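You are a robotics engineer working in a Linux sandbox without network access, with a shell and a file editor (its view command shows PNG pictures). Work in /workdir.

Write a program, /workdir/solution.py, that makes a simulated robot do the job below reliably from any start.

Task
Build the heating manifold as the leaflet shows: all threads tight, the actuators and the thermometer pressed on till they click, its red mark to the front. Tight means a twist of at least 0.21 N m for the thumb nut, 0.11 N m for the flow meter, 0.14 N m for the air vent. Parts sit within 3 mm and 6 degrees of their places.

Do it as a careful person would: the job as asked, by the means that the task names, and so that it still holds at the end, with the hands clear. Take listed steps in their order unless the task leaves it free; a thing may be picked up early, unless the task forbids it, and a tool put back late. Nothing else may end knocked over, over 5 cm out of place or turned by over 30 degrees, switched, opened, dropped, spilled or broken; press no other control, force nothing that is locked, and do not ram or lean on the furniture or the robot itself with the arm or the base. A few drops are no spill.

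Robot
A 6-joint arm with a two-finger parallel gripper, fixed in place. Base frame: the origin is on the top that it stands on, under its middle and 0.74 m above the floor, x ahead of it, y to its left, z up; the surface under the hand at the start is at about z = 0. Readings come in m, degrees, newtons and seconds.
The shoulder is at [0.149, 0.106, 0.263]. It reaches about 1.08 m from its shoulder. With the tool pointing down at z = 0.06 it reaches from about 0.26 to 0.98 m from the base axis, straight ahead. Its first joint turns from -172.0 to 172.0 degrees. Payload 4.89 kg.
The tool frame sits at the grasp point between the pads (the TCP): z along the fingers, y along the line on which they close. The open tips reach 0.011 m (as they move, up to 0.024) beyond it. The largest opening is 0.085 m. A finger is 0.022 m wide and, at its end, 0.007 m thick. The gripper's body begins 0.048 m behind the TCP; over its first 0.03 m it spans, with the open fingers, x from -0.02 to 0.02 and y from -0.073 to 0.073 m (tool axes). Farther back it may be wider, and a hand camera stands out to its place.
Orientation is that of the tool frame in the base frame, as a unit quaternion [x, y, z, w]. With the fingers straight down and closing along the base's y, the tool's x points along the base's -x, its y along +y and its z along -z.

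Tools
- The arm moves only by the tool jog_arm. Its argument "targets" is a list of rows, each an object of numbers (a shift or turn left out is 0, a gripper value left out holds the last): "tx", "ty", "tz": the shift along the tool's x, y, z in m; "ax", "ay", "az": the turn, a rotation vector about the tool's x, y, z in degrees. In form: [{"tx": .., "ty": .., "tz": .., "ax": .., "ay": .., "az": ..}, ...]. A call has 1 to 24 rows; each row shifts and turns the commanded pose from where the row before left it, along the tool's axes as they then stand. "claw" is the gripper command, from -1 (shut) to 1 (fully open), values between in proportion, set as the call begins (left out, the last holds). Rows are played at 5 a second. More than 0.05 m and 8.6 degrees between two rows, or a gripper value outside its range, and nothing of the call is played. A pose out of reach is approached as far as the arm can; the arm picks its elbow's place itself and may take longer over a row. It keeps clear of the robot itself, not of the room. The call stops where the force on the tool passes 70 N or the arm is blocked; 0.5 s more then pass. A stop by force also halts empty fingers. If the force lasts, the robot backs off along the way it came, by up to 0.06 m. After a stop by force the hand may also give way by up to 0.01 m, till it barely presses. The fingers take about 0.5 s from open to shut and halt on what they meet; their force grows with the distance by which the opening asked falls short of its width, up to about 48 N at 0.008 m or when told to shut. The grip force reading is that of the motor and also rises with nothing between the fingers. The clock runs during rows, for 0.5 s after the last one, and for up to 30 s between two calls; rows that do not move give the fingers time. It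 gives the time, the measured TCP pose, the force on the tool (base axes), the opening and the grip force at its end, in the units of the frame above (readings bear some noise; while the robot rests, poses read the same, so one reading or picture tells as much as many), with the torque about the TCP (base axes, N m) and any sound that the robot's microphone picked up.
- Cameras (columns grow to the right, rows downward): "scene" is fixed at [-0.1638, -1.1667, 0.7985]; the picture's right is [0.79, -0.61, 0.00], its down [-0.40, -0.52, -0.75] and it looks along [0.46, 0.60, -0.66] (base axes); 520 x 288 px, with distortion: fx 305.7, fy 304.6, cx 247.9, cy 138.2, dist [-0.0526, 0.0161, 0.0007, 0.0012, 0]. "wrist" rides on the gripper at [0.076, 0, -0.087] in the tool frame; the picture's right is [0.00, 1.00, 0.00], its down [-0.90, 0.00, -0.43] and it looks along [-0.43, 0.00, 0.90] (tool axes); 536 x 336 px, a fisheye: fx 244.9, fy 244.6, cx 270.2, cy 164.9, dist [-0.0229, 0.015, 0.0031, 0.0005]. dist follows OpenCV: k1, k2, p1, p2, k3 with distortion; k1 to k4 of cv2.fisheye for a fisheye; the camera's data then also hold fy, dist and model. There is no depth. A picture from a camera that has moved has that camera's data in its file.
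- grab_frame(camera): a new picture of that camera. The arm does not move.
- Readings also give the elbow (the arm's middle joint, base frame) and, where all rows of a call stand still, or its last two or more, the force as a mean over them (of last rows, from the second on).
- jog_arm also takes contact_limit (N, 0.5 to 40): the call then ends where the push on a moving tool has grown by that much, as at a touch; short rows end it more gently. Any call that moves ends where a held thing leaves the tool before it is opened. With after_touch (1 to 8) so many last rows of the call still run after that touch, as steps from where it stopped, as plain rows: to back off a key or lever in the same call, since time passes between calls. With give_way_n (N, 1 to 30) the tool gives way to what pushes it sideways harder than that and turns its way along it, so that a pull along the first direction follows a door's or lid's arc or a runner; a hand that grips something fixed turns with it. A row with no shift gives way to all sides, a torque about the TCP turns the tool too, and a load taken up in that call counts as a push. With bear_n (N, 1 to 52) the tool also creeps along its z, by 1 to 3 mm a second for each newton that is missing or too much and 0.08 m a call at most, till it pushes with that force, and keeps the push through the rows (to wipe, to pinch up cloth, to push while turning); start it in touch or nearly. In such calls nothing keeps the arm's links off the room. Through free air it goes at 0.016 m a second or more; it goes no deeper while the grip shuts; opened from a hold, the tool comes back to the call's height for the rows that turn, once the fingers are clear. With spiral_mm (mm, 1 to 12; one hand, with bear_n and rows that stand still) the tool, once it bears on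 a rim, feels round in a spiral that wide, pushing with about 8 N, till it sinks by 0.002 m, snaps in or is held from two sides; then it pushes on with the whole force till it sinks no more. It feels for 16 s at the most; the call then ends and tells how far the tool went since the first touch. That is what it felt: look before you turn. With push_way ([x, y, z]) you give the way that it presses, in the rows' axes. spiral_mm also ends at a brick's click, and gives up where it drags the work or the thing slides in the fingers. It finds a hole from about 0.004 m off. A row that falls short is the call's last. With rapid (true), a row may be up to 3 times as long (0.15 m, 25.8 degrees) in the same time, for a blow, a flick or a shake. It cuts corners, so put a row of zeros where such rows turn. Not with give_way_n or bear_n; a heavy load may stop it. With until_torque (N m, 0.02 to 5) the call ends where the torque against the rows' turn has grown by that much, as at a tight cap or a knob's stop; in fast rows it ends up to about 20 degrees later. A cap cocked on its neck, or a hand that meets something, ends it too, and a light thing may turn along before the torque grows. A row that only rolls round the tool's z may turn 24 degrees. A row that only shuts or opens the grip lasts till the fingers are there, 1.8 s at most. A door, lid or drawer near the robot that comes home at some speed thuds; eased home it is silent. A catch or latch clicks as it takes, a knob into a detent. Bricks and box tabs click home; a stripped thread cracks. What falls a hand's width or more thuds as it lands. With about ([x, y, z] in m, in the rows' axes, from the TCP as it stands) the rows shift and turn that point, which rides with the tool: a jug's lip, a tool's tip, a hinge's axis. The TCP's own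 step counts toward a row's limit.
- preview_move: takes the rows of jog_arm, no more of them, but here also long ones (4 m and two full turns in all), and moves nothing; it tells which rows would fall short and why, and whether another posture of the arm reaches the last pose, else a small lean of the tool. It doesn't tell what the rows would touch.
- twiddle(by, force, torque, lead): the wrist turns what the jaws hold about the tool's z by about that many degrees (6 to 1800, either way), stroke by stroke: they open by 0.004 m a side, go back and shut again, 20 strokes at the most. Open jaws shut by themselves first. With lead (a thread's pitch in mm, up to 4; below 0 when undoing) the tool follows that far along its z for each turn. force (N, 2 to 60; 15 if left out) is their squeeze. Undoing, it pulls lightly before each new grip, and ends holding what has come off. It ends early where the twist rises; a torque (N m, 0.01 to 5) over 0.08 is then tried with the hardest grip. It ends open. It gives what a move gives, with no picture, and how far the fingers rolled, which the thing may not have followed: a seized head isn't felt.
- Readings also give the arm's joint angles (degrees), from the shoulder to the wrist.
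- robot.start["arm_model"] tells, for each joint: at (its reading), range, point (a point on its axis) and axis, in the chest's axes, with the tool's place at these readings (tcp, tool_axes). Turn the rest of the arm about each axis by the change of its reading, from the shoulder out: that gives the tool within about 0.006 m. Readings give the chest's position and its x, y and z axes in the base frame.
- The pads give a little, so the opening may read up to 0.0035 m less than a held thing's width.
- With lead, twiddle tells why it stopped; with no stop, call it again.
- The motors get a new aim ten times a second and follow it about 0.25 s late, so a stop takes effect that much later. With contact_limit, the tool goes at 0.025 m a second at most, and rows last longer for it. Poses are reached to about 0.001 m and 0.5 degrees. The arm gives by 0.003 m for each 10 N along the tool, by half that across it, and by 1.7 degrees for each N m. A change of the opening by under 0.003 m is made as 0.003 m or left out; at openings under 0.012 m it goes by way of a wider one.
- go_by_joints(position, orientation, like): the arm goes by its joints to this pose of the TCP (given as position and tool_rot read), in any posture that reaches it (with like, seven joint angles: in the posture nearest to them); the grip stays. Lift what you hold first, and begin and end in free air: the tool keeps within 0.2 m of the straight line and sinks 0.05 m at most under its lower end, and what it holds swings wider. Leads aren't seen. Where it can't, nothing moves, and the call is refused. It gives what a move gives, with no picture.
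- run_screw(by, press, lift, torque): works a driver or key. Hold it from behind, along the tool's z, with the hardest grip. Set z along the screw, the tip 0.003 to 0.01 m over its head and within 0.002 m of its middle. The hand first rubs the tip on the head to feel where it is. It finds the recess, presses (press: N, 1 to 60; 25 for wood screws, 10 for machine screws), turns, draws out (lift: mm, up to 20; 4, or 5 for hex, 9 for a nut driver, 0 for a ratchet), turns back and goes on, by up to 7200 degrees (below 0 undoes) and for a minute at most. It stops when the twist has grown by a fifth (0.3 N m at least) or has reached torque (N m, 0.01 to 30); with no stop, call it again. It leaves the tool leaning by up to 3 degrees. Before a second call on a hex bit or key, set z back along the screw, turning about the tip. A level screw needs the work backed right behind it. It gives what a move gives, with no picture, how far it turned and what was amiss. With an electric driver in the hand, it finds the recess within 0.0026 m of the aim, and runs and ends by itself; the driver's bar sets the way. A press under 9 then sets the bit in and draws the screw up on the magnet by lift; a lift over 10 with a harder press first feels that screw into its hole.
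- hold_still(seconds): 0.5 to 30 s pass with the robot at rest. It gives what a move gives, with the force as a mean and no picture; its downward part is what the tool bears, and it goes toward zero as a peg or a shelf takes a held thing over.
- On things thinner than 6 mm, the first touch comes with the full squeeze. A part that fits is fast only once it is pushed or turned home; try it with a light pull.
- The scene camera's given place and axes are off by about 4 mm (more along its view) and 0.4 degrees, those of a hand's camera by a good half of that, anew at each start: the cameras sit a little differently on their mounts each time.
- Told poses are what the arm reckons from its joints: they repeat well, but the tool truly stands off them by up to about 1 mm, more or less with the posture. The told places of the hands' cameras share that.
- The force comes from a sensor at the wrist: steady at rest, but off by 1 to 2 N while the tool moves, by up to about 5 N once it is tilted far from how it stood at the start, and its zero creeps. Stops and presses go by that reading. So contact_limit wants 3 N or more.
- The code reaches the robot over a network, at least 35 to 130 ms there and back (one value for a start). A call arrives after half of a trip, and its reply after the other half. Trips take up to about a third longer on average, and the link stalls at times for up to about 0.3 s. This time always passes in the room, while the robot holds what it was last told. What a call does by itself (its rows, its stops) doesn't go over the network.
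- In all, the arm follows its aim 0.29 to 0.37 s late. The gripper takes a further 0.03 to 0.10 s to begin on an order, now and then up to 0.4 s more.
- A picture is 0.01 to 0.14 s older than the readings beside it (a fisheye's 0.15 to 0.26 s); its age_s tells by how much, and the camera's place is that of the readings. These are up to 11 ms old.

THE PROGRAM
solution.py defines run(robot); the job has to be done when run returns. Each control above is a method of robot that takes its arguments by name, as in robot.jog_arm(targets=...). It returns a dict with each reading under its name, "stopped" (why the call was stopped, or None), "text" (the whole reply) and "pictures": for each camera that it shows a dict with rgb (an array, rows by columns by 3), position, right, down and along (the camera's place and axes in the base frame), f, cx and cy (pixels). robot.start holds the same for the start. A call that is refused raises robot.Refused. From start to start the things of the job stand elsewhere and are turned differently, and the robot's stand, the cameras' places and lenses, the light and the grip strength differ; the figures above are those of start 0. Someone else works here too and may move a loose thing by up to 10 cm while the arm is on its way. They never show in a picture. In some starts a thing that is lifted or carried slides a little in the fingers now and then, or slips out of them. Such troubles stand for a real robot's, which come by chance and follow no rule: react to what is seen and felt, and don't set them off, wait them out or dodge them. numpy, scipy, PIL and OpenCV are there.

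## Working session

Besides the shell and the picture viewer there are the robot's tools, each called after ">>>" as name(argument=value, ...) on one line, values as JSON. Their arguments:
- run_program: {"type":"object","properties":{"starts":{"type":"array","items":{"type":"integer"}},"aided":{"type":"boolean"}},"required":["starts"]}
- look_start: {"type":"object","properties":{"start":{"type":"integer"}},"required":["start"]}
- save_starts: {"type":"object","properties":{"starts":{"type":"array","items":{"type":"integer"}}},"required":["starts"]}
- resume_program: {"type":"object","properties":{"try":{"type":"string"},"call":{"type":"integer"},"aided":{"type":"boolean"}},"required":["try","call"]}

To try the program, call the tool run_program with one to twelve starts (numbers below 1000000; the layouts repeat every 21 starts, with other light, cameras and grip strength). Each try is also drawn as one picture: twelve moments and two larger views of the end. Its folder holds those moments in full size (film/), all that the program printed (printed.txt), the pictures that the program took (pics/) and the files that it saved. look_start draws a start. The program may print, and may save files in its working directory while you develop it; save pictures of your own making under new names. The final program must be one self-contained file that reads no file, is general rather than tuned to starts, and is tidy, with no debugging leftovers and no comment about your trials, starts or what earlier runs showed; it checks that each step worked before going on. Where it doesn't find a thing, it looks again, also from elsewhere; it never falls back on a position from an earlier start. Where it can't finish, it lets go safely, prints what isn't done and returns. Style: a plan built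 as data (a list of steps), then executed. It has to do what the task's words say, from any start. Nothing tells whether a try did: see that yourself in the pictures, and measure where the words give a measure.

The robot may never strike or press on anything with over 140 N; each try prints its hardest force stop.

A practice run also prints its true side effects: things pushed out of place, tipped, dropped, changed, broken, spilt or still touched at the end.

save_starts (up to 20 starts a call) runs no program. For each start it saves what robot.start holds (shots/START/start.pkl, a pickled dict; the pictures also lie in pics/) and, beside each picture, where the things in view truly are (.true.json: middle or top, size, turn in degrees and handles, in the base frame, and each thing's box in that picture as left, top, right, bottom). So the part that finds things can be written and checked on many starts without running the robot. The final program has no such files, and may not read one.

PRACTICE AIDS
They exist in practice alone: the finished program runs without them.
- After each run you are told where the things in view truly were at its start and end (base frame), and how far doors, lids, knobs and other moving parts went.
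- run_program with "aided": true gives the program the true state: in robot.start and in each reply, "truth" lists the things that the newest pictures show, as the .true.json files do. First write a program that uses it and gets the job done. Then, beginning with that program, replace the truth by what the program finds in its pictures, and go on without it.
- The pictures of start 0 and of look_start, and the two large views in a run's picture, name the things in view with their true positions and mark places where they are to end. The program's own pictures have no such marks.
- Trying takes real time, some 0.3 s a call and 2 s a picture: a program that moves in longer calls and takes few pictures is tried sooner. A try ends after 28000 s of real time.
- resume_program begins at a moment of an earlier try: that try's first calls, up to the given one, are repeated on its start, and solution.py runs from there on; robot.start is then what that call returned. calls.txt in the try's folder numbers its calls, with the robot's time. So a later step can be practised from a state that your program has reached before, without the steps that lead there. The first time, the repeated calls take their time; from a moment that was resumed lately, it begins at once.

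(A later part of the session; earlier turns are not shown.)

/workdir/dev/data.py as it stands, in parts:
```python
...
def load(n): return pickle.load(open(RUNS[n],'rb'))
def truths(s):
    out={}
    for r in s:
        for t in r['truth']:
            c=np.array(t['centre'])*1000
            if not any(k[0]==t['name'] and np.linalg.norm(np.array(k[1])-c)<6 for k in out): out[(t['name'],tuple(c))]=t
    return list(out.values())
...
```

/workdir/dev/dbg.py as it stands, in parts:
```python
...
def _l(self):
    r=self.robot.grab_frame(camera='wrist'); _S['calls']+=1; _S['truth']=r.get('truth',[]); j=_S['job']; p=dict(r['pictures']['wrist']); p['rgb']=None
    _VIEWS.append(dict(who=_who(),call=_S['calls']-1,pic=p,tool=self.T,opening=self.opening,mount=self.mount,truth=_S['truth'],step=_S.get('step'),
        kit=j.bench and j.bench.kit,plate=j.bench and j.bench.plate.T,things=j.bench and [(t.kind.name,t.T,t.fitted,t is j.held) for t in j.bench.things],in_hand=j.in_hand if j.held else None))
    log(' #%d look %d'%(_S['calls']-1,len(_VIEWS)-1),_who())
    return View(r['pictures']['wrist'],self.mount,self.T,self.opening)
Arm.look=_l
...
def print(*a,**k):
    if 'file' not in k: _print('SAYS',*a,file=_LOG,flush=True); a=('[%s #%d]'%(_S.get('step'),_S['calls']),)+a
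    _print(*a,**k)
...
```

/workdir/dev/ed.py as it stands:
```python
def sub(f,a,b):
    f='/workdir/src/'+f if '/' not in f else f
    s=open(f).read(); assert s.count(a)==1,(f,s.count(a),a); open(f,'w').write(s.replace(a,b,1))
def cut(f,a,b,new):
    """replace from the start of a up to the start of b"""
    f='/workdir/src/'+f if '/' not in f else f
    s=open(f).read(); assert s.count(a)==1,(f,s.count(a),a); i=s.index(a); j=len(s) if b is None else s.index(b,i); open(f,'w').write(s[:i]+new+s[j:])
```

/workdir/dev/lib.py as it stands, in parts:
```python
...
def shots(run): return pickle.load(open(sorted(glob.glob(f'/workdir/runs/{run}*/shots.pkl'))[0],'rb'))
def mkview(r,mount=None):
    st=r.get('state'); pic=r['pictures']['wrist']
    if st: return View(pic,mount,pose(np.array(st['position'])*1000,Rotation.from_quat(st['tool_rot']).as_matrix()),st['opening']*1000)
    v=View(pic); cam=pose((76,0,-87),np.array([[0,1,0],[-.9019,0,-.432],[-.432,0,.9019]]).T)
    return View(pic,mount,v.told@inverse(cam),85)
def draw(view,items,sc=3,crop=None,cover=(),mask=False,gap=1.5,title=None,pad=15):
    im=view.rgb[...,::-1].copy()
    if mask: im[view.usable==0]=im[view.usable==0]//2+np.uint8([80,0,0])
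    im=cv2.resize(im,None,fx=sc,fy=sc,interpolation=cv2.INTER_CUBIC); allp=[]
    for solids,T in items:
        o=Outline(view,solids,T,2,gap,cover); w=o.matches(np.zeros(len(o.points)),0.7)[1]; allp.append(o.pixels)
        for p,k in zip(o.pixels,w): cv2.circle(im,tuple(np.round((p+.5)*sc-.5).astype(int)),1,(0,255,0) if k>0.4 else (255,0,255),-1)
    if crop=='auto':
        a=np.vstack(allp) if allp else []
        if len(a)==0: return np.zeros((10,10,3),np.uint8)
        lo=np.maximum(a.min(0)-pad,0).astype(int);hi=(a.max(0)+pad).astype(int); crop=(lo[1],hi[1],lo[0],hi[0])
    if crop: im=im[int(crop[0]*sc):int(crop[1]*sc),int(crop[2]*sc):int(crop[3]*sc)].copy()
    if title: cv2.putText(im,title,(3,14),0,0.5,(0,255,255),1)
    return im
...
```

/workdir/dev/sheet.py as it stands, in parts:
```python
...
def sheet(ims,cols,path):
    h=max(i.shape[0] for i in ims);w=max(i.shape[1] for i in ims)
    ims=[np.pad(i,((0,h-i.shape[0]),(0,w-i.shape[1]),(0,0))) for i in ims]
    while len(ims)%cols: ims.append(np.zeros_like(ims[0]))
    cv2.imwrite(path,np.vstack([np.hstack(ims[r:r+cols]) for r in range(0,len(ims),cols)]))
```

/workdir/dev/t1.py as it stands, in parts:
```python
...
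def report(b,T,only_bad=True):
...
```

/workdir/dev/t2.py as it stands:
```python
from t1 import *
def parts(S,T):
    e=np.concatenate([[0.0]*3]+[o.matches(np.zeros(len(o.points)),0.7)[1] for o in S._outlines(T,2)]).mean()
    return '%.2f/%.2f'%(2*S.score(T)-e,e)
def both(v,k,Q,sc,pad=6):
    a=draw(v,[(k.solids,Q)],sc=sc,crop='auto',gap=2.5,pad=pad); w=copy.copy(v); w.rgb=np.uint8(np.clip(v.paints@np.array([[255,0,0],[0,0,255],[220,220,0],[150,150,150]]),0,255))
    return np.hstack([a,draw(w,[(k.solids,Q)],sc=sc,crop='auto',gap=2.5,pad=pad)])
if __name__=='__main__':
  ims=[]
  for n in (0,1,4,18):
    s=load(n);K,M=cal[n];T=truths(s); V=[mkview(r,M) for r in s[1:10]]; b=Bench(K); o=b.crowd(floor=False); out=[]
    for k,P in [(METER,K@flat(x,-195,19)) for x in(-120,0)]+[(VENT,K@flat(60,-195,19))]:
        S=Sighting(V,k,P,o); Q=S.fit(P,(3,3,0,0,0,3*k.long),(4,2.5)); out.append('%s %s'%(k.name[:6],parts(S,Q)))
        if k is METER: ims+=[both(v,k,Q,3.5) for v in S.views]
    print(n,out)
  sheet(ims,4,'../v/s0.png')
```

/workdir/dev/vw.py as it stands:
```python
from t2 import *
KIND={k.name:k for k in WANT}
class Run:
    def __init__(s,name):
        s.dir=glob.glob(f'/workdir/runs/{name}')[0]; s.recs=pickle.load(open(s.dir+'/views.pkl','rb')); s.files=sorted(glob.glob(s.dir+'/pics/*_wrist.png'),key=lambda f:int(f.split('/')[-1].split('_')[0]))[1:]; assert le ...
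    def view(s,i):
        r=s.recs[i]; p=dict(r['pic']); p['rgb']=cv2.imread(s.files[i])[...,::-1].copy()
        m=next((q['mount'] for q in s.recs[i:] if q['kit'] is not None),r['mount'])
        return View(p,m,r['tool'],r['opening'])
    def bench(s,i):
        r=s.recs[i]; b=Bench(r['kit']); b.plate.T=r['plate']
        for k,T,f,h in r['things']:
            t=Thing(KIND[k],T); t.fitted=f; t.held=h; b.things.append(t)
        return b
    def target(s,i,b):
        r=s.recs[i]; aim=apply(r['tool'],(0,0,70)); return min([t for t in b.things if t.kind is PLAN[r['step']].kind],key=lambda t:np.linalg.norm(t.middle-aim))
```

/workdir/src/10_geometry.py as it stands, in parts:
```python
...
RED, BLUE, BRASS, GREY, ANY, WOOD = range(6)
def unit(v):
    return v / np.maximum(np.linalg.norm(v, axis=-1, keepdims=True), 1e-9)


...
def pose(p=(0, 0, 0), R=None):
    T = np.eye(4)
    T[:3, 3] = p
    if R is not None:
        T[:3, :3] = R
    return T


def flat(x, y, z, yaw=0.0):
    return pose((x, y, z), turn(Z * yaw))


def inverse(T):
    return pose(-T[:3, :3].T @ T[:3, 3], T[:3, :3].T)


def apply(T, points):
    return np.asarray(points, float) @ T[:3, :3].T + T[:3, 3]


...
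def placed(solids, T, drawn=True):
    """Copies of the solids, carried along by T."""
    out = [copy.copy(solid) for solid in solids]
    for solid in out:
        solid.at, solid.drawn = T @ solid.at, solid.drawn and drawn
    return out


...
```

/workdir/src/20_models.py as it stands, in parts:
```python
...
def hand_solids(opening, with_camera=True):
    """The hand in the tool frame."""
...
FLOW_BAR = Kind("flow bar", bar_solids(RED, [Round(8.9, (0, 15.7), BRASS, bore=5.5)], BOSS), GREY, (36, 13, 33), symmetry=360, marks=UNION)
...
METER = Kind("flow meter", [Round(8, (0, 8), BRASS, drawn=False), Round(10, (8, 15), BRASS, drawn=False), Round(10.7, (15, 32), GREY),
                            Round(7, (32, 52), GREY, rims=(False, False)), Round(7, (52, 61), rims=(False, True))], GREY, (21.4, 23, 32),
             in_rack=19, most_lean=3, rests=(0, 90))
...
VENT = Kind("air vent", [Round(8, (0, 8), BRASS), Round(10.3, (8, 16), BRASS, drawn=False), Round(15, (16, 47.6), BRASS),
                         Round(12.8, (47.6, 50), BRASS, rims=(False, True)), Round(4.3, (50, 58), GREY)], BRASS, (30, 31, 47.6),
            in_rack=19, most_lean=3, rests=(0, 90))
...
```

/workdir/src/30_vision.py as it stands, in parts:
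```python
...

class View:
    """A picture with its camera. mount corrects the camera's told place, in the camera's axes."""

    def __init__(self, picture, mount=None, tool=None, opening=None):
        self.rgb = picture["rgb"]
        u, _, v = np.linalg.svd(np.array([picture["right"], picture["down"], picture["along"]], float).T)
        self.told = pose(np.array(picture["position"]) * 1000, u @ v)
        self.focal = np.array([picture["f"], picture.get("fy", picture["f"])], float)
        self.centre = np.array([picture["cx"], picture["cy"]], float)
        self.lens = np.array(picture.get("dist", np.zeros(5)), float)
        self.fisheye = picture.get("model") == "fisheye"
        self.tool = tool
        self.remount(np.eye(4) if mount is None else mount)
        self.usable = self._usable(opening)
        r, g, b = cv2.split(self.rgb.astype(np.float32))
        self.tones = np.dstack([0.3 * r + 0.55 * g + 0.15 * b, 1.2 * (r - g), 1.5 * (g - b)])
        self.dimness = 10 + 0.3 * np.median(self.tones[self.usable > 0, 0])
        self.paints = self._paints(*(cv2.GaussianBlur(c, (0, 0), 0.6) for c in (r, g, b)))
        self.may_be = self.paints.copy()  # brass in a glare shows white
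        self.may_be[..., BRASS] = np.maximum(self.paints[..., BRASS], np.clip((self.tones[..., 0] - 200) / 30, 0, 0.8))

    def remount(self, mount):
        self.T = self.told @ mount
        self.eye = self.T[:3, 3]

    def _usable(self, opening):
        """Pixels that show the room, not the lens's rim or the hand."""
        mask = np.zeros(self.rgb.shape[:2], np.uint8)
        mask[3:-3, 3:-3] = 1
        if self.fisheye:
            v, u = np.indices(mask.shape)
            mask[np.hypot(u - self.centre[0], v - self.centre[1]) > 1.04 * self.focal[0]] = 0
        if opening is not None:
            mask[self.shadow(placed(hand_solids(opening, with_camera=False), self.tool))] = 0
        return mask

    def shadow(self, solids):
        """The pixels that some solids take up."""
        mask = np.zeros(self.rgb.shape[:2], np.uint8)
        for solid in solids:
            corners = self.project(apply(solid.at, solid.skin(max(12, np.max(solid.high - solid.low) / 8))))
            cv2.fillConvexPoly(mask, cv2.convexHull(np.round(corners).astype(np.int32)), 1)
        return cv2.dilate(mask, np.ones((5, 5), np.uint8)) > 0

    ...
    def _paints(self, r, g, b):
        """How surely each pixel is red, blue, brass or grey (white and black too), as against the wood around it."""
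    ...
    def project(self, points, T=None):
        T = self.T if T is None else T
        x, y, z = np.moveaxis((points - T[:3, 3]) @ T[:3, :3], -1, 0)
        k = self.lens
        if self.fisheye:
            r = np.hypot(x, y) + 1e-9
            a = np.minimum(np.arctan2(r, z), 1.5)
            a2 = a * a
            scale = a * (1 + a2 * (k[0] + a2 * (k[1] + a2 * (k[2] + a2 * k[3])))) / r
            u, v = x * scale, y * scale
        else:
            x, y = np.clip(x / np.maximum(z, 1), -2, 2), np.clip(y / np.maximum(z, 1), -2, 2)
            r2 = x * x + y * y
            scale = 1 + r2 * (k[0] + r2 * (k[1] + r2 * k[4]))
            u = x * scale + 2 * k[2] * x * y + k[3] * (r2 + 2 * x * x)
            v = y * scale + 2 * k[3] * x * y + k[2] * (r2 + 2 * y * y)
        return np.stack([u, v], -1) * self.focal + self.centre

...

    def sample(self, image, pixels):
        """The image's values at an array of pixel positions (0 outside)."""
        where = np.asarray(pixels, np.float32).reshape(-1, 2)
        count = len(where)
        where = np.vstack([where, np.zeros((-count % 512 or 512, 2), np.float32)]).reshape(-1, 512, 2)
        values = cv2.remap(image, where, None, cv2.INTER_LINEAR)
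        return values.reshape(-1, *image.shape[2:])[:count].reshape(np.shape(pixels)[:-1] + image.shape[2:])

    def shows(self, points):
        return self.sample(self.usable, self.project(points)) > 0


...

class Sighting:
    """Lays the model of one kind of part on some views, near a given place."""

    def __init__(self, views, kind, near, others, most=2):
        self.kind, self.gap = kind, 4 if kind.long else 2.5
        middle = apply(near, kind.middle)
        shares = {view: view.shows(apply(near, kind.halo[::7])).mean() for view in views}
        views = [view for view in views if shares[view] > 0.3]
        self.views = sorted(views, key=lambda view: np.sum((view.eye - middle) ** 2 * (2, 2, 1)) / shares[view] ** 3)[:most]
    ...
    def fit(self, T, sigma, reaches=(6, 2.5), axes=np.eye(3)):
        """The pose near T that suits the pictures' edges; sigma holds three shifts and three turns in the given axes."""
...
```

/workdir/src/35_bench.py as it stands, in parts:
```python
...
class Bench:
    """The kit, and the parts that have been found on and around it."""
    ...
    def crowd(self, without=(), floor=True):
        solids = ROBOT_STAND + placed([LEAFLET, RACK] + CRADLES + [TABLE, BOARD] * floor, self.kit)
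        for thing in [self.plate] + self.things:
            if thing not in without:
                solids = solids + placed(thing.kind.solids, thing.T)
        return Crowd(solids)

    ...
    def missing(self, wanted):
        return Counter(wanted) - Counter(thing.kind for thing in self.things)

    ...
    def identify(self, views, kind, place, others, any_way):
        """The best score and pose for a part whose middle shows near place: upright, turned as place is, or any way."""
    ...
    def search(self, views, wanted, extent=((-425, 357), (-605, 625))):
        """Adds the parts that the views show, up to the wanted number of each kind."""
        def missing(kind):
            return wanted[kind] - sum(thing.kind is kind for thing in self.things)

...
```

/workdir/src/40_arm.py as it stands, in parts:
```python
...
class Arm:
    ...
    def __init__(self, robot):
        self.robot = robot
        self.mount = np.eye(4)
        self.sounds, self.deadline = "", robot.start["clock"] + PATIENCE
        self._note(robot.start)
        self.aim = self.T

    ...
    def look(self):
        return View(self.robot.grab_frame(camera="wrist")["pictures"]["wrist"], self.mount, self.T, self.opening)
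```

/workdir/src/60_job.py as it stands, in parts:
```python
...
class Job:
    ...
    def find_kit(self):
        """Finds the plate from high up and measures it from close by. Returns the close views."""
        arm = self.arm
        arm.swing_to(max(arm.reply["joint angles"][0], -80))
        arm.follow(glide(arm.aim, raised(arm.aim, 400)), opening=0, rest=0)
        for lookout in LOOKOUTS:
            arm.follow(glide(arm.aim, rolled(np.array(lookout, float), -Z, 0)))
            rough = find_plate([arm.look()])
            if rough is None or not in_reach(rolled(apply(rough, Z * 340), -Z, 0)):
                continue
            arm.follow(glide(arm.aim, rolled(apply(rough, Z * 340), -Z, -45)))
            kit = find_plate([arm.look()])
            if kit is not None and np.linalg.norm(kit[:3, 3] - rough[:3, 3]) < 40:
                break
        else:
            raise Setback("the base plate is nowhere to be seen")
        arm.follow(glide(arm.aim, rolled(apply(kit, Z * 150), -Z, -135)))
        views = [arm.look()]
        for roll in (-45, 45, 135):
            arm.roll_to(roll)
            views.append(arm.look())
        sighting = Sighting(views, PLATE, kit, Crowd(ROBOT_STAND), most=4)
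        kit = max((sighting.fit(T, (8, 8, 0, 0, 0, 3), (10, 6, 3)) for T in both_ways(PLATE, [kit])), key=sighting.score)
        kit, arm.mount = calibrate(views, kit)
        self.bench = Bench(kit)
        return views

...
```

```bash
cd /workdir; grep -v "PREVIEW\|look_at" runs/015_start5/log.txt | sed 's/>follow//; s/\.0\([],]\)/\1/g; s/, /,/g' | cut -c1-900 | sed -n 10,40p; cd dev; cat > /tmp/a.py <<'E'
from vw import *
R=Run('015_start5')
print([(i,r['who'].split('>')[0]) for i,r in enumerate(R.recs)])
ims=[R.view(i).rgb[...,::-1] for i in (6,7,8,9,10,17)]
sheet(ims,3,'../v/s0.png')
E
PYTHONPATH=. python3 /tmp/a.py
```

```text
 #9 t20 find_kit>roll_to [318,-473.9,151] r-45 l0 F [-0,1,0] w0.0/32 
 #10 look 3 find_kit
 #11 t22 find_kit>roll_to [318,-473.8,150.9] r45 l0 F [0,0,0] w0.0/31 
 #12 look 4 find_kit
 #13 t24 find_kit>roll_to [318,-473.9,150.8] r135 l0 F [-0,1,0] w0.0/31 
 #14 look 5 find_kit
  kit [320.5,-470.6,-0.1] -0.01 mount [1.7,-0,-2.2] [-0.11,0.12,0.03]
  search 9 missing ['clamp strap','flow meter','adapter ring','valve actuator'] return 0.64 [7,325,61] t0 | flow b 0.56 [7,245,61] t0 | clamp  0.74 [-83,405,16] t3 | lock r 0.78 [-214,-83,11] t0 | lock r 0.77 [-129,-101,23] t0 | lock r 0.75 [-29,-294,23] t0 | adapte 0.73 [90,-327,18] t0 | thumb  0.69 [183,-248,13] t43 | valve  0.69 [-14,-412,37] t0 | thermo 0.68 [120,-194,28] t0 | thumb  0.67 [177,-293,14] t70 | air ve 0.67 [60,-196,48] t0 | valve  0.63 [90,-400,37] t0
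  search 15 missing ['clamp strap','flow meter','adapter ring','valve actuator'] return 0.64 [7,325,61] t0 | flow b 0.56 [7,245,61] t0 | clamp  0.74 [-83,405,16] t3 | lock r 0.78 [-214,-83,11] t0 | lock r 0.77 [-129,-101,23] t0 | lock r 0.75 [-29,-294,23] t0 | adapte 0.73 [90,-327,18] t0 | thumb  0.69 [183,-248,13] t43 | valve  0.69 [-14,-412,37] t0 | thermo 0.68 [120,-194,28] t0 | thumb  0.67 [177,-293,14] t70 | air ve 0.67 [60,-196,48] t0 | valve  0.63 [90,-400,37] t0
STEP 0 flow bar cpu 43
 #49 t101 fetch>approach>travel [5.9,244.3,116.5] r-63 l0 F [0,0,0] w50.4/0 
 #50 look 17 fetch>approach
  refresh flow bar 0.45 [7,245,61] true-est [0.7,0.5,0.1] tilt 0/0
  search 2 missing [] flow b 0.63 [7,245,61] t0
SAYS flow bar: it isn't where it was
 #58 t111 fetch>approach>travel [6.7,244,116.8] r-63 l0 F [0,0,1] w49.9/0 
 #59 look 20 fetch>approach
  refresh flow bar 0.45 [7,245,61] true-est [0.5,0.5,0.1] tilt 0/0
  search 2 missing [] flow b 0.64 [7,245,61] t0
SAYS flow bar: it isn't where it was
 #67 t120 fetch>approach>travel [7.4,244,117.6] r-63 l0 F [-0,-0,-0] w49.9/0 
 #68 look 23 fetch>approach
  refresh flow bar 0.45 [7,245,61] true-est [0.3,0.4,0.1] tilt 0/0
  search 2 missing [] flow b 0.63 [7,245,61] t0
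SAYS flow bar: it isn't where it was
 #76 t130 fetch>approach>travel [6.9,243.9,118] r-63 l0 F [0,-0,-0] w49.9/0 
 #77 look 26 fetch>approach
  refresh flow bar 0.45 [7,245,61] true-est [0.5,0.5,0.1] tilt 0/0
  search 2 missing [] flow b 0.64 [7,245,61] t0
SAYS flow bar: it isn't where it was
 #85 t139 fetch>approach>travel [7.1,244.2,117.7] r-63 l0 F [0,0,0] w50.4/0 Traceback (most recent call last):
  File "/tmp/a.py", line 1, in <module>
    from vw import *
  File "/workdir/dev/vw.py", line 1, in <module>
    from t2 import *
  File "/workdir/dev/t2.py", line 1, in <module>
    from t1 import *
  File "/workdir/dev/t1.py", line 1, in <module>
    from data import *
  File "/workdir/dev/data.py", line 1, in <module>
    from lib import *
  File "/workdir/dev/lib.py", line 2, in <module>
    for _f in sorted(glob.glob('/workdir/src/*.py')): exec(compile(open(_f).read(),_f,'exec'))
                                                      ~~~~^^^^^^^^^^^^^^^^^^^^^^^^^^^^^^^^^^^^
  File "/workdir/src/00_head.py", line 8, in <module>
    import cv2
ModuleNotFoundError: No module named 'cv2'
```

View /workdir/v/s0.png

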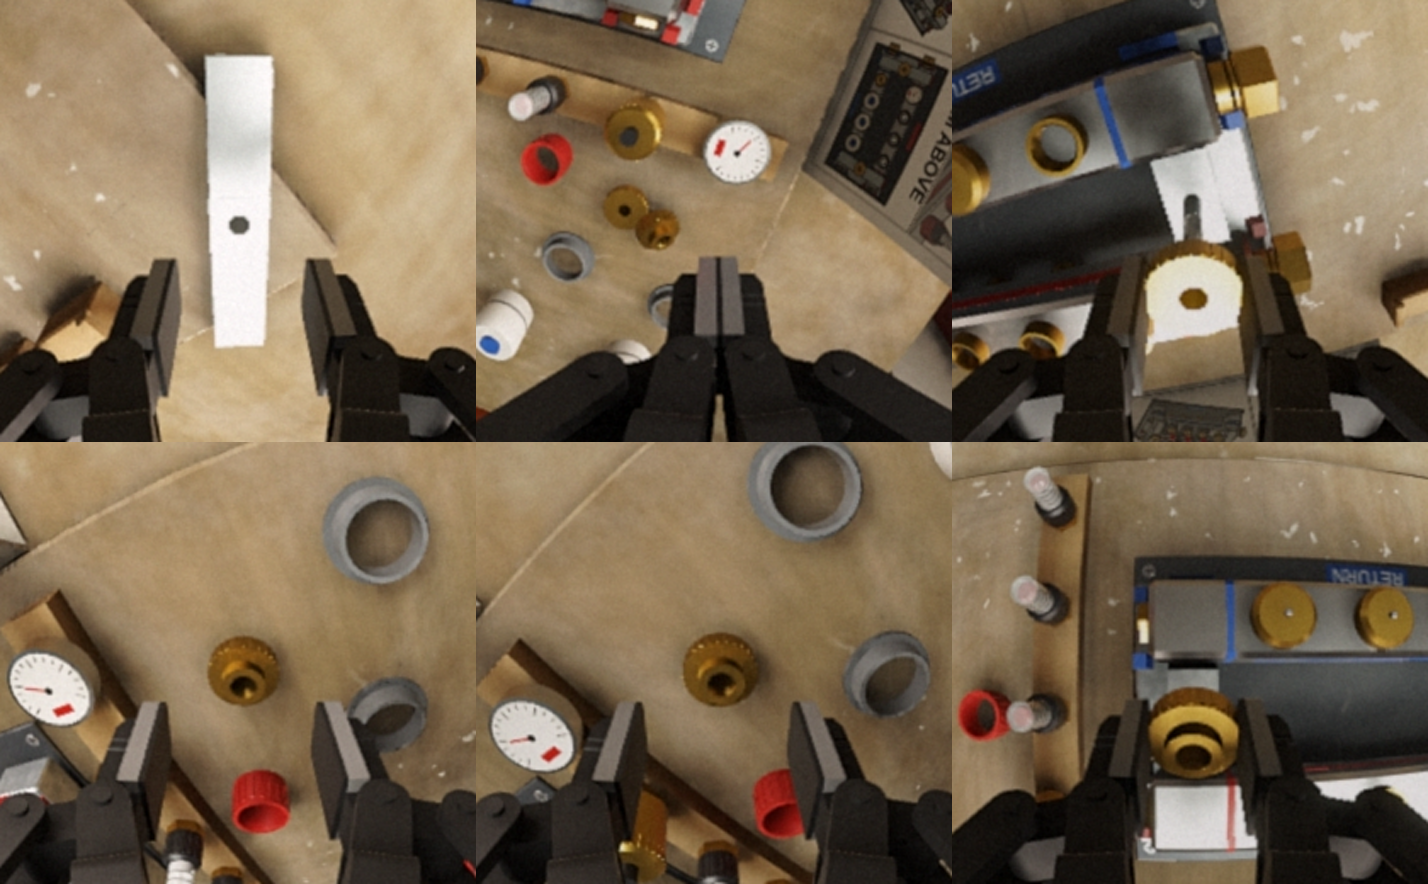

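```bash
cd /workdir/dev; cat > a.py <<'E'
from vw import *
R=Run('015_start5')
ims=[R.view(i).rgb[...,::-1] for i in (6,7,8,9,10,17)]
sheet(ims,3,'../v/s0.png')
E
python3 a.py; cat sheet.py; cat t1.py data.py
```

```text
import pickle,cv2,numpy as np,sys
def sheet(ims,cols,path):
    h=max(i.shape[0] for i in ims);w=max(i.shape[1] for i in ims)
    ims=[np.pad(i,((0,h-i.shape[0]),(0,w-i.shape[1]),(0,0))) for i in ims]
    while len(ims)%cols: ims.append(np.zeros_like(ims[0]))
    cv2.imwrite(path,np.vstack([np.hstack(ims[r:r+cols]) for r in range(0,len(ims),cols)]))
from data import *
WANT={FLOW_BAR:1,RETURN_BAR:1,STRAP:2,NUT:2,METER:3,LOCK_RING:3,VENT:1,THERMOMETER:1,ADAPTER:3,ACTUATOR:3}
def report(b,T,only_bad=True):
    out=[]
    for th in b.things:
        c=[t for t in T if t['name']==th.kind.name]; mid=th.middle
        if th.kind in(FLOW_BAR,RETURN_BAR): mid=apply(th.T,(10,0,17))
        t=min(c,key=lambda t:np.linalg.norm(np.array(t['centre'])*1000-mid)) if c else None
        d=np.linalg.norm(np.array(t['centre'])*1000-mid) if t else 99
        out.append('%s %.2f %s'%(th.kind.name[:6] if th.kind is not FLOW_BAR else 'fbar',getattr(th,'score',0),('d%.0f'%d+(' t%.0f/%.0f'%(th.tilt,t['tilt']) if th.tilt>2 or t['tilt']>2 else '')) if d<25 else str(np.round(apply(inverse(b.kit),mid)).astype(int))+' t%.0f'%th.tilt))
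    return out
if __name__=='__main__':
  for n in map(int,sys.argv[1:]):
    s=load(n);K,M=cal[n];T=truths(s); t0=time.time()
    P=find_plate([mkview(s[0])]); t1=time.time()
    V=[mkview(r,M) for r in s[1:10]]; b=Bench(K); b.search(V,WANT)
    print(n,"plate",None if P is None else np.round(np.r_[(inverse(K)@P)[:2,3],heading((inverse(K)@P)[:3,0])],1),"%.1f %.1f"%(t1-t0,time.time()-t1),len(b.things),[k.name for k in WANT if sum(t.kind is k for t in b.things)<WANT[k]],"min",[(k.name[:7],round(float(min([t.score for t in b.things if t.kind is k]+[1])),2)) for k in (FLOW_BAR,METER,VENT)]," | ".join(x for x in report(b,T) if not(x[-2:] in("d0","d1","d2") or " t0" in x[-3:])))
from lib import *
RUNS={int(f.split('start')[1].split('/')[0]):f for f in sorted(glob.glob('/workdir/runs/01[01]_*/shots.pkl'))}
def load(n): return pickle.load(open(RUNS[n],'rb'))
def truths(s):
    out={}
    for r in s:
        for t in r['truth']:
            c=np.array(t['centre'])*1000
            if not any(k[0]==t['name'] and np.linalg.norm(np.array(k[1])-c)<6 for k in out): out[(t['name'],tuple(c))]=t
    return list(out.values())
def kit(s):
    fb=[t for t in truths(s) if t['name']=='flow bar'][0]
    yaw=round(fb['yaw']/45)*45; K=flat(0,0,0,yaw); K[:2,3]=np.array(fb['centre'][:2])*1000-K[:2,:2]@[-2,245]; return K
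def near(r,T):
    v=mkview(r); aim=v.tool[:3,3]+v.tool[:3,2]*100
    return min([t for t in T if t['name']==r['name']],key=lambda t:np.linalg.norm(np.array(t['centre'])*1000-aim))
def plane(v,K,z,x0,x1,y0,y1,sc=1.5,step=50,title=''):
    U,W=np.meshgrid(np.arange(x0,x1,1/sc),np.arange(y1,y0,-1/sc))
    m=v.project(apply(K,np.dstack([U,W,0*U+z]))).astype(np.float32)
    im=cv2.remap(v.rgb[...,::-1],m,None,cv2.INTER_CUBIC); g=im.copy()
    for u in range(int(np.ceil(x0/step))*step,int(x1),step):
        x=int((u-x0)*sc); cv2.line(g,(x,0),(x,9999),(0,255,0),1); cv2.putText(g,str(u),(x+2,im.shape[0]-4),0,0.4,(255,0,255),1); cv2.putText(im,str(u),(x+2,im.shape[0]-4),0,0.4,(255,0,255),1)
    for u in range(int(np.ceil(y0/step))*step,int(y1),step):
        y=int((y1-u)*sc); cv2.line(g,(0,y),(9999,y),(0,255,0),1); cv2.putText(g,str(u),(2,y-2),0,0.4,(255,0,255),1); cv2.putText(im,str(u),(2,y-2),0,0.4,(255,0,255),1)
    return cv2.addWeighted(im,0.75,g,0.25,0)
cal=pickle.load(open('/workdir/dev/cal.pkl','rb'))
```

View /workdir/v/s0.png

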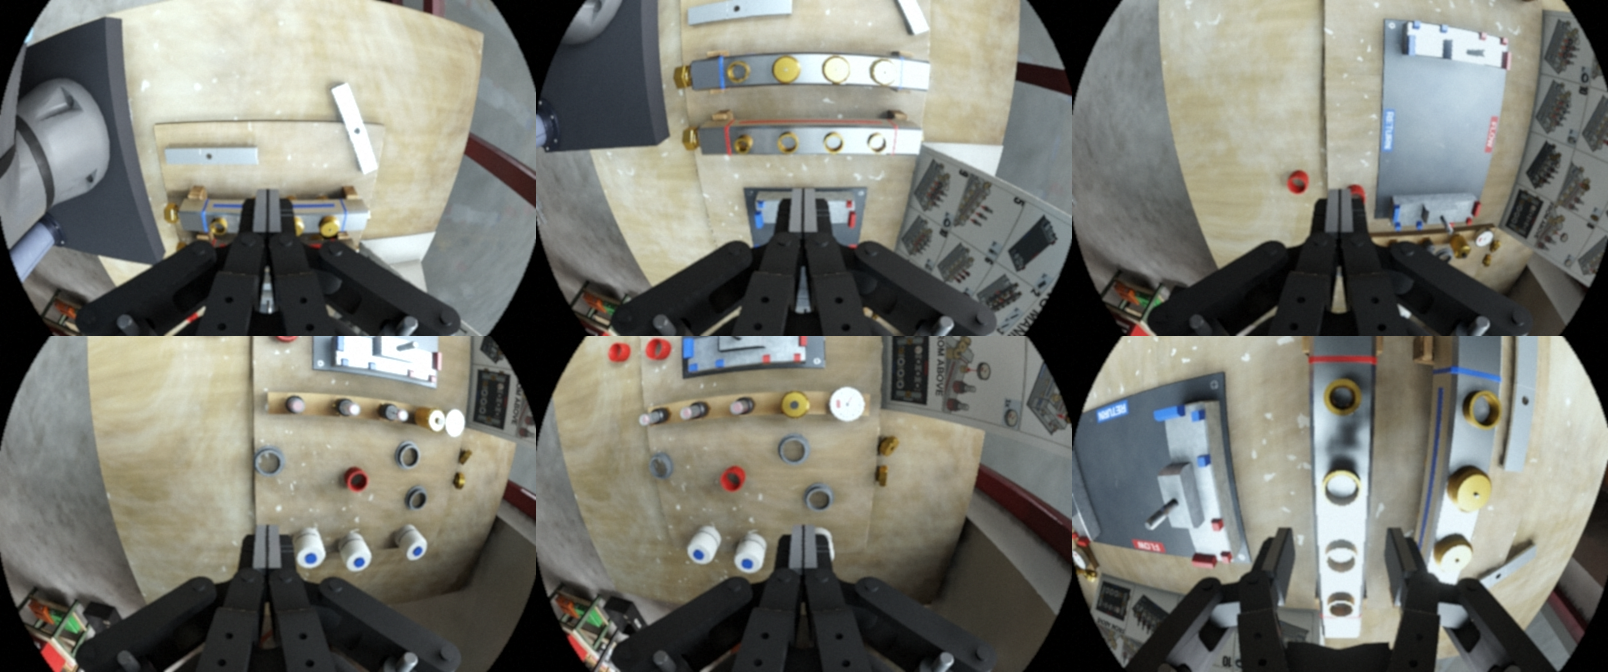

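```bash
cd /workdir/dev; cat >> lib.py <<'E'
def painted(v): return np.uint8(np.clip(v.paints@np.array([[0,0,255],[255,0,0],[0,220,220],[150,150,150]]),0,255))
E
cat > a.py <<'E'
from vw import *
R=Run('015_start5')
ims=[painted(R.view(i)) for i in (6,7,8,9,10,17)]
sheet(ims,3,'../v/s0.png')
v=R.view(10)
for n,(x,y) in dict(table=(60,120),board=(200,170),board2=(290,190),adapter=(246,112),act=(170,195),rack=(230,68)).items(): print(n,v.rgb[y-1:y+2,x-1:x+2].reshape(-1,3).mean(0).round())
v=R.view(6)
for n,(x,y) in dict(table=(260,60),board=(290,150),strap=(190,156),strap2=(345,105)).items(): print(n,v.rgb[y-1:y+2,x-1:x+2].reshape(-1,3).mean(0).round())
E
python3 a.py
```

```text
table [153. 146. 120.]
board [135. 130. 108.]
board2 [125. 117.  93.]
adapter [121. 126. 123.]
act [171. 179. 181.]
rack [143. 124.  84.]
table [228. 231. 216.]
board [230. 230. 215.]
strap [187. 207. 216.]
strap2 [254. 254. 254.]
```

View /workdir/v/s0.png

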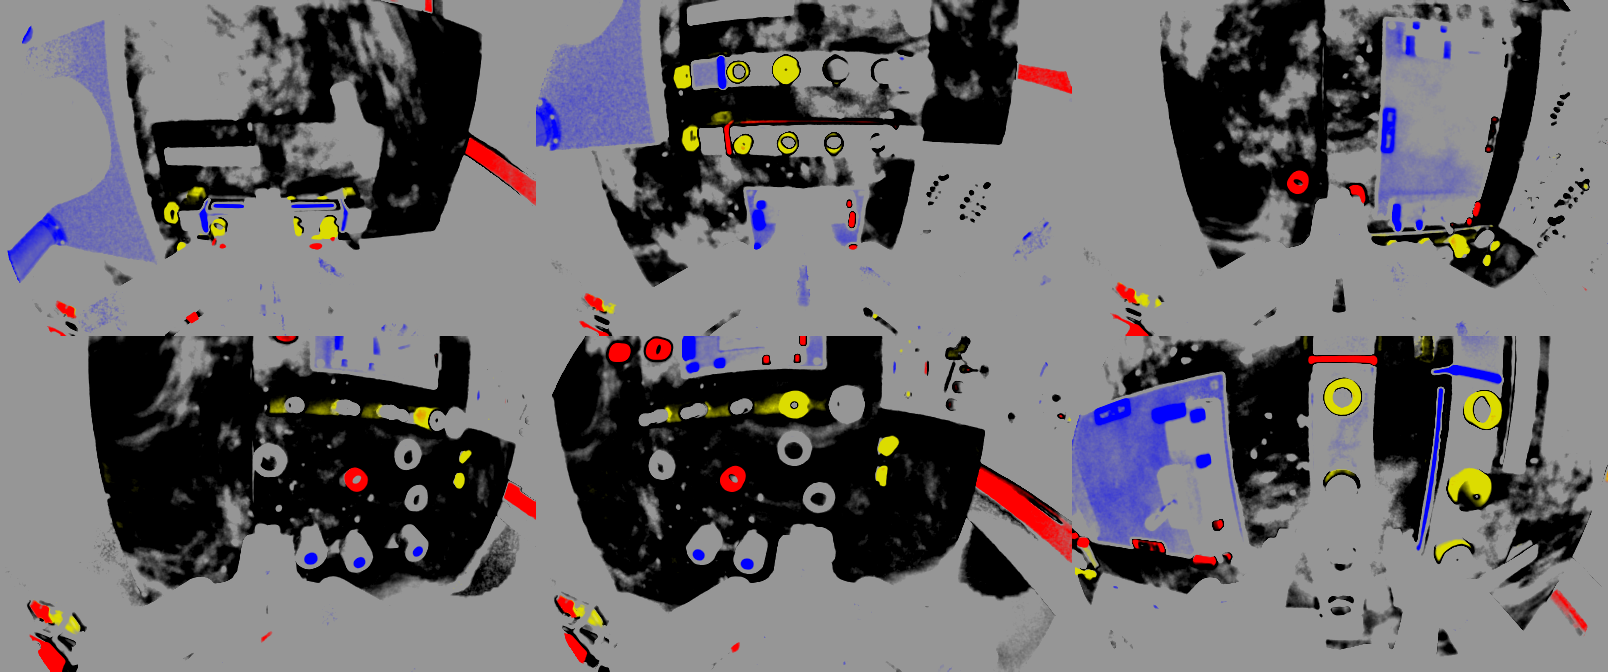

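```bash
cd /workdir/dev; cat > sets.py <<'E'
from vw import *
def survey_sets():
    out={}
    for n in sorted(RUNS):
        s=load(n);K,M=cal[n]; out['s%d'%n]=(lambda s=s,M=M:[mkview(r,M) for r in s[1:10]],K,truths(s))
    for d in sorted(glob.glob('/workdir/runs/*/views.pkl')):
        name=d.split('/')[-2]
        if int(name[:3])<15: continue
        try: R=Run(name)
        except Exception as e: continue
        idx=[i for i,r in enumerate(R.recs) if r['kit'] is not None]
        if not idx: continue
        i0=idx[0]; out[name]=(lambda R=R,i0=i0:[R.view(i) for i in range(i0-4,i0+5)],R.recs[i0]['kit'],truths(R.recs[:i0+5]))
    return out
E
cat > a.py <<'E'
from sets import *
def ratio(px): 
    px=px[(px.max(1)<245)].astype(float); m=np.median(px,0); return '%3.0f %.2f %.2f'%(m[1],np.median((px[:,0]+.5)/(px[:,1]+.5)),np.median((px[:,2]+.5)/(px[:,1]+.5)))
for name,(f,K,T) in survey_sets().items():
    V=f(); 
    hand=np.vstack([v.rgb[cv2.erode(np.uint8(v.shadow(placed(hand_solids(0,False),v.tool))),np.ones((15,15)))>0] for v in V])
    def at(pts,vs): return np.vstack([v.sample(v.rgb,v.project(pts))[v.shows(pts)] for v in vs])
    plate=at(apply(K,np.mgrid[-60:60:5,-80:80:5,16:17].reshape(3,-1).T),V[:4])
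    brk=at(apply(K,np.mgrid[-22:22:2,105:125:2,61:62].reshape(3,-1).T*[1,1,1]),V[:4])
    acts=[np.array(t['centre'])*1000 for t in T if t['name']=='valve actuator']
    ring=np.array([[14*np.cos(a),14*np.sin(a),22] for a in np.arange(0,6.2,.3)])
    act=at(np.vstack([c+ring for c in acts]),V[7:]) if acts else brk
    wood=at(apply(K,np.mgrid[-160:-110:5,-60:200:5,12:13].reshape(3,-1).T),V[4:])
    print('%-12s'%name,'hand',ratio(hand),'| plate',ratio(plate),'| brk',ratio(brk),'| act',ratio(act),'| wood',ratio(wood))
E
python3 a.py
```

```text
s0           hand  62 1.05 0.89 | plate 120 0.94 1.02 | brk 173 0.97 0.99 | act nan nan nan | wood 160 1.11 0.81
s1           hand  63 1.10 0.92 | plate 122 0.98 1.04 | brk 160 1.00 1.01 | act nan nan nan | wood 167 1.14 0.83
s2           hand  47 1.06 0.93 | plate 122 0.94 1.04 | brk 199 0.97 1.01 | act nan nan nan | wood 148 1.09 0.84
s3           hand  60 1.04 0.91 | plate 117 0.94 1.03 | brk 185 0.96 1.00 | act nan nan nan | wood 164 1.08 0.83
s4           hand  53 1.07 0.89 | plate 144 0.94 1.02 | brk 177 0.96 1.00 | act nan nan nan | wood 179 1.09 0.83
s6           hand  61 1.08 0.92 | plate 129 0.97 1.03 | brk 184 0.99 0.99 | act nan nan nan | wood 168 1.12 0.83
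s7           hand  62 1.13 0.85 | plate  96 0.99 0.98 | brk 149 1.01 0.97 | act nan nan nan | wood 156 1.13 0.79
s9           hand  35 1.17 0.84 | plate  55 1.03 0.97 | brk 110 1.02 0.95 | act nan nan nan | wood  89 1.23 0.73
s11          hand  66 1.04 0.91 | plate 108 0.94 1.03 | brk 183 0.97 1.00 | act nan nan nan | wood 156 1.09 0.83
s15          hand  44 1.15 0.84 | plate  92 0.99 0.98 | brk 155 1.00 0.96 | act nan nan nan | wood 138 1.16 0.78
s17          hand  57 1.06 0.91 | plate 110 0.94 1.03 | brk 192 0.97 1.02 | act nan nan nan | wood 160 1.08 0.83
s18          hand  71 1.06 0.86 | plate 116 0.96 0.97 | brk 178 0.99 0.96 | act nan nan nan | wood 178 1.08 0.80
s19          hand  77 1.06 0.94 | plate 137 0.96 1.05 | brk 201 0.98 1.01 | act nan nan nan | wood 178 1.09 0.86
015_start0   hand  47 1.04 0.91 | plate 113 0.94 1.02 | brk 192 0.97 0.99 | act 182 1.01 0.97 | wood 187 1.08 0.84
015_start1   hand  48 1.08 0.94 | plate 119 0.98 1.04 | brk 189 1.00 1.01 | act 218 1.02 0.99 | wood 192 1.11 0.84
015_start13  hand  39 1.04 0.91 | plate 115 0.94 1.02 | brk 184 0.96 0.99 | act 171 0.99 0.96 | wood 178 1.06 0.84
015_start2   hand  34 1.05 0.95 | plate 102 0.93 1.05 | brk 168 0.96 1.02 | act 160 0.99 0.97 | wood 154 1.06 0.87
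015_start4   hand  36 1.06 0.91 | plate 135 0.94 1.02 | brk 190 0.96 1.00 | act 186 0.99 0.97 | wood 202 1.06 0.86
015_start5   hand  39 0.96 1.00 | plate 131 0.87 1.10 | brk 170 0.89 1.06 | act 210 0.93 1.02 | wood 192 1.00 0.91
015_start7   hand  43 1.12 0.88 | plate 102 0.98 0.99 | brk 159 1.01 0.97 | act 212 1.02 0.96 | wood 167 1.12 0.80
015_start9   hand  26 1.15 0.87 | plate  52 1.02 0.98 | brk 123 1.02 0.96 | act  92 1.13 0.88 | wood 109 1.18 0.74
numpy/_core/fromnumeric.py:3860: RuntimeWarning: Mean of empty slice.
  return _methods._mean(a, axis=axis, dtype=dtype,
numpy/_core/_methods.py:136: RuntimeWarning: invalid value encountered in divide
  ret = um.true_divide(
numpy/_core/_methods.py:144: RuntimeWarning: invalid value encountered in scalar divide
  ret = ret.dtype.type(ret / rcount)
```

```bash
cd /workdir/dev; cat > e.py <<'E'
from ed import *
cut('30_vision.py','class View:','    def _usable(','''class View:
    """A picture with its camera. mount corrects the camera's told place, in the camera's axes, and gains its colour cast."""

    def __init__(self, picture, mount, gains, tool, opening):
        self.rgb = picture["rgb"]
        u, _, v = np.linalg.svd(np.array([picture["right"], picture["down"], picture["along"]], float).T)
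        self.told = pose(np.array(picture["position"]) * 1000, u @ v)
        self.focal = np.array([picture["f"], picture["fy"]], float)
        self.centre = np.array([picture["cx"], picture["cy"]], float)
        self.lens = np.array(picture["dist"], float)
        self.tool = tool
        self.remount(mount)
        self.usable = self._usable(opening)
        self.rebalance(gains)

    def remount(self, mount):
        self.T = self.told @ mount
        self.eye = self.T[:3, 3]

    def rebalance(self, gains):
        r, g, b = cv2.split(np.float32(np.minimum(self.rgb * gains, 255)))
        self.tones = np.dstack([0.3 * r + 0.55 * g + 0.15 * b, 1.2 * (r - g), 1.5 * (g - b)])
        self.dimness = 10 + 0.3 * np.median(self.tones[self.usable > 0, 0])
        self.paints = self._paints(*(cv2.GaussianBlur(c, (0, 0), 0.6) for c in (r, g, b)))
        self.may_be = self.paints.copy()  # brass in a glare shows white
        self.may_be[..., BRASS] = np.maximum(self.paints[..., BRASS], np.clip((self.tones[..., 0] - 200) / 30, 0, 0.8))

''')
cut('30_vision.py','        if self.fisheye:\n            v, u = np.indices','        return mask\n\n    def shadow','''        v, u = np.indices(mask.shape)
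        mask[np.hypot(u - self.centre[0], v - self.centre[1]) > 1.04 * self.focal[0]] = 0
        mask[self.shadow(placed(hand_solids(opening, with_camera=False), self.tool))] = 0
''')
cut('30_vision.py','        k = self.lens\n','    def sample(','''        k, r = self.lens, np.hypot(x, y) + 1e-9
        a = np.minimum(np.arctan2(r, z), 1.5)
        a2 = a * a
        scale = a * (1 + a2 * (k[0] + a2 * (k[1] + a2 * (k[2] + a2 * k[3])))) / r
        return np.stack([x * scale, y * scale], -1) * self.focal + self.centre

    def rays(self, pixels):
        plain = ((np.asarray(pixels, float) - self.centre) / self.focal).reshape(-1, 1, 2)
        plain = cv2.fisheye.undistortPoints(plain, np.eye(3), self.lens).reshape(-1, 2)
        return unit(np.c_[plain, np.ones(len(plain))]) @ self.T[:3, :3].T

''')
sub('30_vision.py','class Sighting:','''def white_balance(views, T):
    """The gains for red, green and blue that give the plate at T its own grey."""
    points = apply(T, np.mgrid[-60:61:5, -80:81:5, 16:17].reshape(3, -1).T)
    colours = np.vstack([view.sample(view.rgb, view.project(points))[view.shows(points)] for view in views]) + 0.5
    colours = colours[colours.max(1) <= np.percentile(colours.max(1), 60)]
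    gains = (0.96, 1, 1.025) / np.mean(colours / colours[:, 1:2], axis=0)
    return gains / gains.min()


class Sighting:''')
sub('40_arm.py','        self.mount = np.eye(4)\n','        self.mount, self.gains = np.eye(4), np.ones(3)\n')
sub('40_arm.py','self.mount, self.T, self.opening)','self.mount, self.gains, self.T, self.opening)')
sub('60_job.py','        self.bench = Bench(kit)\n','''        arm.gains, self.bench = white_balance(views, kit), Bench(kit)
        for view in views:
            view.rebalance(arm.gains)
''')
sub('/workdir/dev/dbg.py',"View(r['pictures']['wrist'],self.mount,self.T","View(r['pictures']['wrist'],self.mount,self.gains,self.T")
sub('/workdir/dev/dbg.py',"mount=self.mount,","mount=self.mount,gains=self.gains,")
cut('/workdir/dev/lib.py','def mkview','def draw','''def mkview(r,mount=np.eye(4),gains=np.ones(3)):
    st=r.get('state'); pic=r['pictures']['wrist']
    if st: return View(pic,mount,gains,pose(np.array(st['position'])*1000,Rotation.from_quat(st['tool_rot']).as_matrix()),st['opening']*1000)
    v=View(pic,np.eye(4),gains,np.eye(4),0); cam=pose((76,0,-87),np.array([[0,1,0],[-.9019,0,-.432],[-.432,0,.9019]]).T)
    return View(pic,mount,gains,v.told@inverse(cam),85)
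''')
sub('/workdir/dev/vw.py',"        return View(p,m,r['tool'],r['opening'])","""        if not hasattr(s,'gains'):
            s.gains=np.ones(3); i0=next(i for i,q in enumerate(s.recs) if q['kit'] is not None); s.gains=white_balance([s.view(j) for j in range(i0-4,i0)],s.recs[i0]['kit'])
        return View(p,m,s.gains,r['tool'],r['opening'])""")
sub('/workdir/dev/sets.py',"lambda s=s,M=M:[mkview(r,M) for r in s[1:10]]","lambda s=s,M=M,K=K:(lambda g:[mkview(r,M,g) for r in s[1:10]])(white_balance([mkview(r,M) for r in s[1:5]],K))")
E
python3 e.py; cat > t9.py <<'E'
from sets import *
from multiprocessing import Pool
S=survey_sets()
def one(name):
    f,K,T=S[name]; V=f(); t1=time.process_time(); b=Bench(K); b.search(V,WANT)
    mins=' '.join('%s %.2f'%(k.name.replace(' ','')[:5],min([t.score for t in b.things if t.kind is k]+[1])) for k in WANT)
    return '%s %.0fs %d %s\n    %s  || %s'%(name,time.process_time()-t1,len(b.things),[k.name for k in b.missing(WANT).elements()],mins," | ".join(x for x in report(b,T) if not(x[-2:] in("d0","d1","d2") or " t0" in x[-3:])) if '-v' in sys.argv else '')
if __name__=='__main__':
    cv2.setNumThreads(1)
    with Pool(2) as p:
        for x in p.imap(one,[a for a in sys.argv[1:] if a in S] or list(S)): print(x,flush=True)
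E
export OMP_NUM_THREADS=1 OPENBLAS_NUM_THREADS=1; time python3 t9.py
```

```text
s0 7s 20 []
    flowb 0.65 retur 0.69 clamp 0.77 thumb 0.76 flowm 0.73 lockr 0.82 airve 0.75 therm 0.81 adapt 0.78 valve 0.79  || 
s1 6s 20 []
    flowb 0.58 retur 0.68 clamp 0.79 thumb 0.81 flowm 0.72 lockr 0.79 airve 0.73 therm 0.77 adapt 0.70 valve 0.74  || 
s2 11s 20 []
    flowb 0.65 retur 0.71 clamp 0.84 thumb 0.73 flowm 0.70 lockr 0.80 airve 0.71 therm 0.77 adapt 0.71 valve 0.68  || 
s3 6s 20 []
    flowb 0.65 retur 0.69 clamp 0.83 thumb 0.77 flowm 0.78 lockr 0.81 airve 0.73 therm 0.79 adapt 0.72 valve 0.75  || 
s4 8s 20 []
    flowb 0.70 retur 0.70 clamp 0.79 thumb 0.70 flowm 0.73 lockr 0.81 airve 0.77 therm 0.79 adapt 0.79 valve 0.72  || 
s6 8s 20 []
    flowb 0.67 retur 0.70 clamp 0.83 thumb 0.83 flowm 0.77 lockr 0.82 airve 0.76 therm 0.79 adapt 0.69 valve 0.79  || 
s7 6s 20 []
    flowb 0.65 retur 0.69 clamp 0.83 thumb 0.81 flowm 0.74 lockr 0.80 airve 0.73 therm 0.77 adapt 0.70 valve 0.76  || 
s9 6s 20 []
    flowb 0.66 retur 0.69 clamp 0.84 thumb 0.80 flowm 0.71 lockr 0.71 airve 0.75 therm 0.71 adapt 0.74 valve 0.85  || 
s11 9s 20 []
    flowb 0.67 retur 0.69 clamp 0.82 thumb 0.79 flowm 0.67 lockr 0.83 airve 0.76 therm 0.77 adapt 0.79 valve 0.76  || 
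s15 9s 20 []
    flowb 0.67 retur 0.70 clamp 0.81 thumb 0.82 flowm 0.81 lockr 0.83 airve 0.72 therm 0.79 adapt 0.67 valve 0.71  || 
s17 7s 20 []
    flowb 0.66 retur 0.71 clamp 0.80 thumb 0.80 flowm 0.71 lockr 0.81 airve 0.72 therm 0.80 adapt 0.73 valve 0.77  || 
s18 7s 20 []
    flowb 0.63 retur 0.66 clamp 0.79 thumb 0.79 flowm 0.69 lockr 0.60 airve 0.72 therm 0.76 adapt 0.72 valve 0.75  || 
s19 7s 20 []
    flowb 0.65 retur 0.69 clamp 0.80 thumb 0.64 flowm 0.73 lockr 0.80 airve 0.71 therm 0.77 adapt 0.74 valve 0.76  || 
015_start0 7s 20 []
    flowb 0.64 retur 0.70 clamp 0.85 thumb 0.81 flowm 0.73 lockr 0.77 airve 0.78 therm 0.79 adapt 0.79 valve 0.77  || 
015_start1 7s 20 []
    flowb 0.59 retur 0.71 clamp 0.79 thumb 0.80 flowm 0.71 lockr 0.74 airve 0.69 therm 0.74 adapt 0.73 valve 0.72  || 
015_start13 7s 20 []
    flowb 0.61 retur 0.70 clamp 0.78 thumb 0.70 flowm 0.78 lockr 0.78 airve 0.71 therm 0.76 adapt 0.73 valve 0.71  || 
015_start2 6s 20 []
    flowb 0.67 retur 0.68 clamp 0.81 thumb 0.82 flowm 0.76 lockr 0.76 airve 0.73 therm 0.77 adapt 0.75 valve 0.71  || 
015_start4 8s 20 []
    flowb 0.65 retur 0.74 clamp 0.74 thumb 0.68 flowm 0.78 lockr 0.81 airve 0.79 therm 0.79 adapt 0.79 valve 0.70  || 
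015_start5 11s 18 ['flow meter', 'air vent']
    flowb 0.58 retur 0.67 clamp 0.70 thumb 0.65 flowm 0.72 lockr 0.74 airve 1.00 therm 0.74 adapt 0.70 valve 0.61  || 
015_start7 4s 19 ['flow bar']
    flowb 1.00 retur 0.69 clamp 0.79 thumb 0.74 flowm 0.74 lockr 0.80 airve 0.71 therm 0.77 adapt 0.71 valve 0.71  || 
015_start9 11s 20 []
    flowb 0.64 retur 0.60 clamp 0.83 thumb 0.69 flowm 0.66 lockr 0.73 airve 0.73 therm 0.60 adapt 0.69 valve 0.78  || 
real	1m25.714s
user	2m40.134s
sys	0m0.608s
```

```bash
cd /workdir/dev; cat > a.py <<'E'
from sets import *
S=survey_sets(); ims=[]
for name,items in (('015_start5',[(VENT,flat(60,-195.5,19)),(METER,flat(-120,-195.5,19)),(METER,flat(-60,-195.5,19)),(METER,flat(0,-195.5,19))]),('015_start7',[(FLOW_BAR,flat(7,245,35,180))]),('015_start5',[(FLOW_BAR,flat(7,245,35,180))])):
    f,K,T=S[name]; V=f(); b=Bench(K); o=b.crowd(floor=False)
    for k,P in items:
        P=K@P; s=Sighting(V,k,P,o); Q=s.fit(P,(3,3,0,0,0,3*k.long),(4,2.5)); print(name,k.name,parts(s,Q),[V.index(v) for v in s.views], '%.2f'%b.identify(V,k,P@pose(k.middle),o,False)[0])
        if k.long: ims.append(np.hstack([both(v,k,Q,1.3) for v in s.views[:1]])); ims.append(both(s.views[1],k,Q,1.3))
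        elif len(ims)<4: ims+=[both(v,k,Q,4) for v in s.views]
sheet(ims,2,'../v/s0.png')
E
python3 a.py
```

```text
015_start5 air vent 0.78/0.47 [8, 7] 0.64
015_start5 flow meter 0.78/0.66 [7, 3] 0.74
015_start5 flow meter 0.78/0.54 [7, 3] 0.68
015_start5 flow meter 0.77/0.63 [8, 3] 0.72
015_start7 flow bar 0.61/0.47 [5, 3] 0.55
015_start5 flow bar 0.62/0.48 [5, 3] 0.57
```

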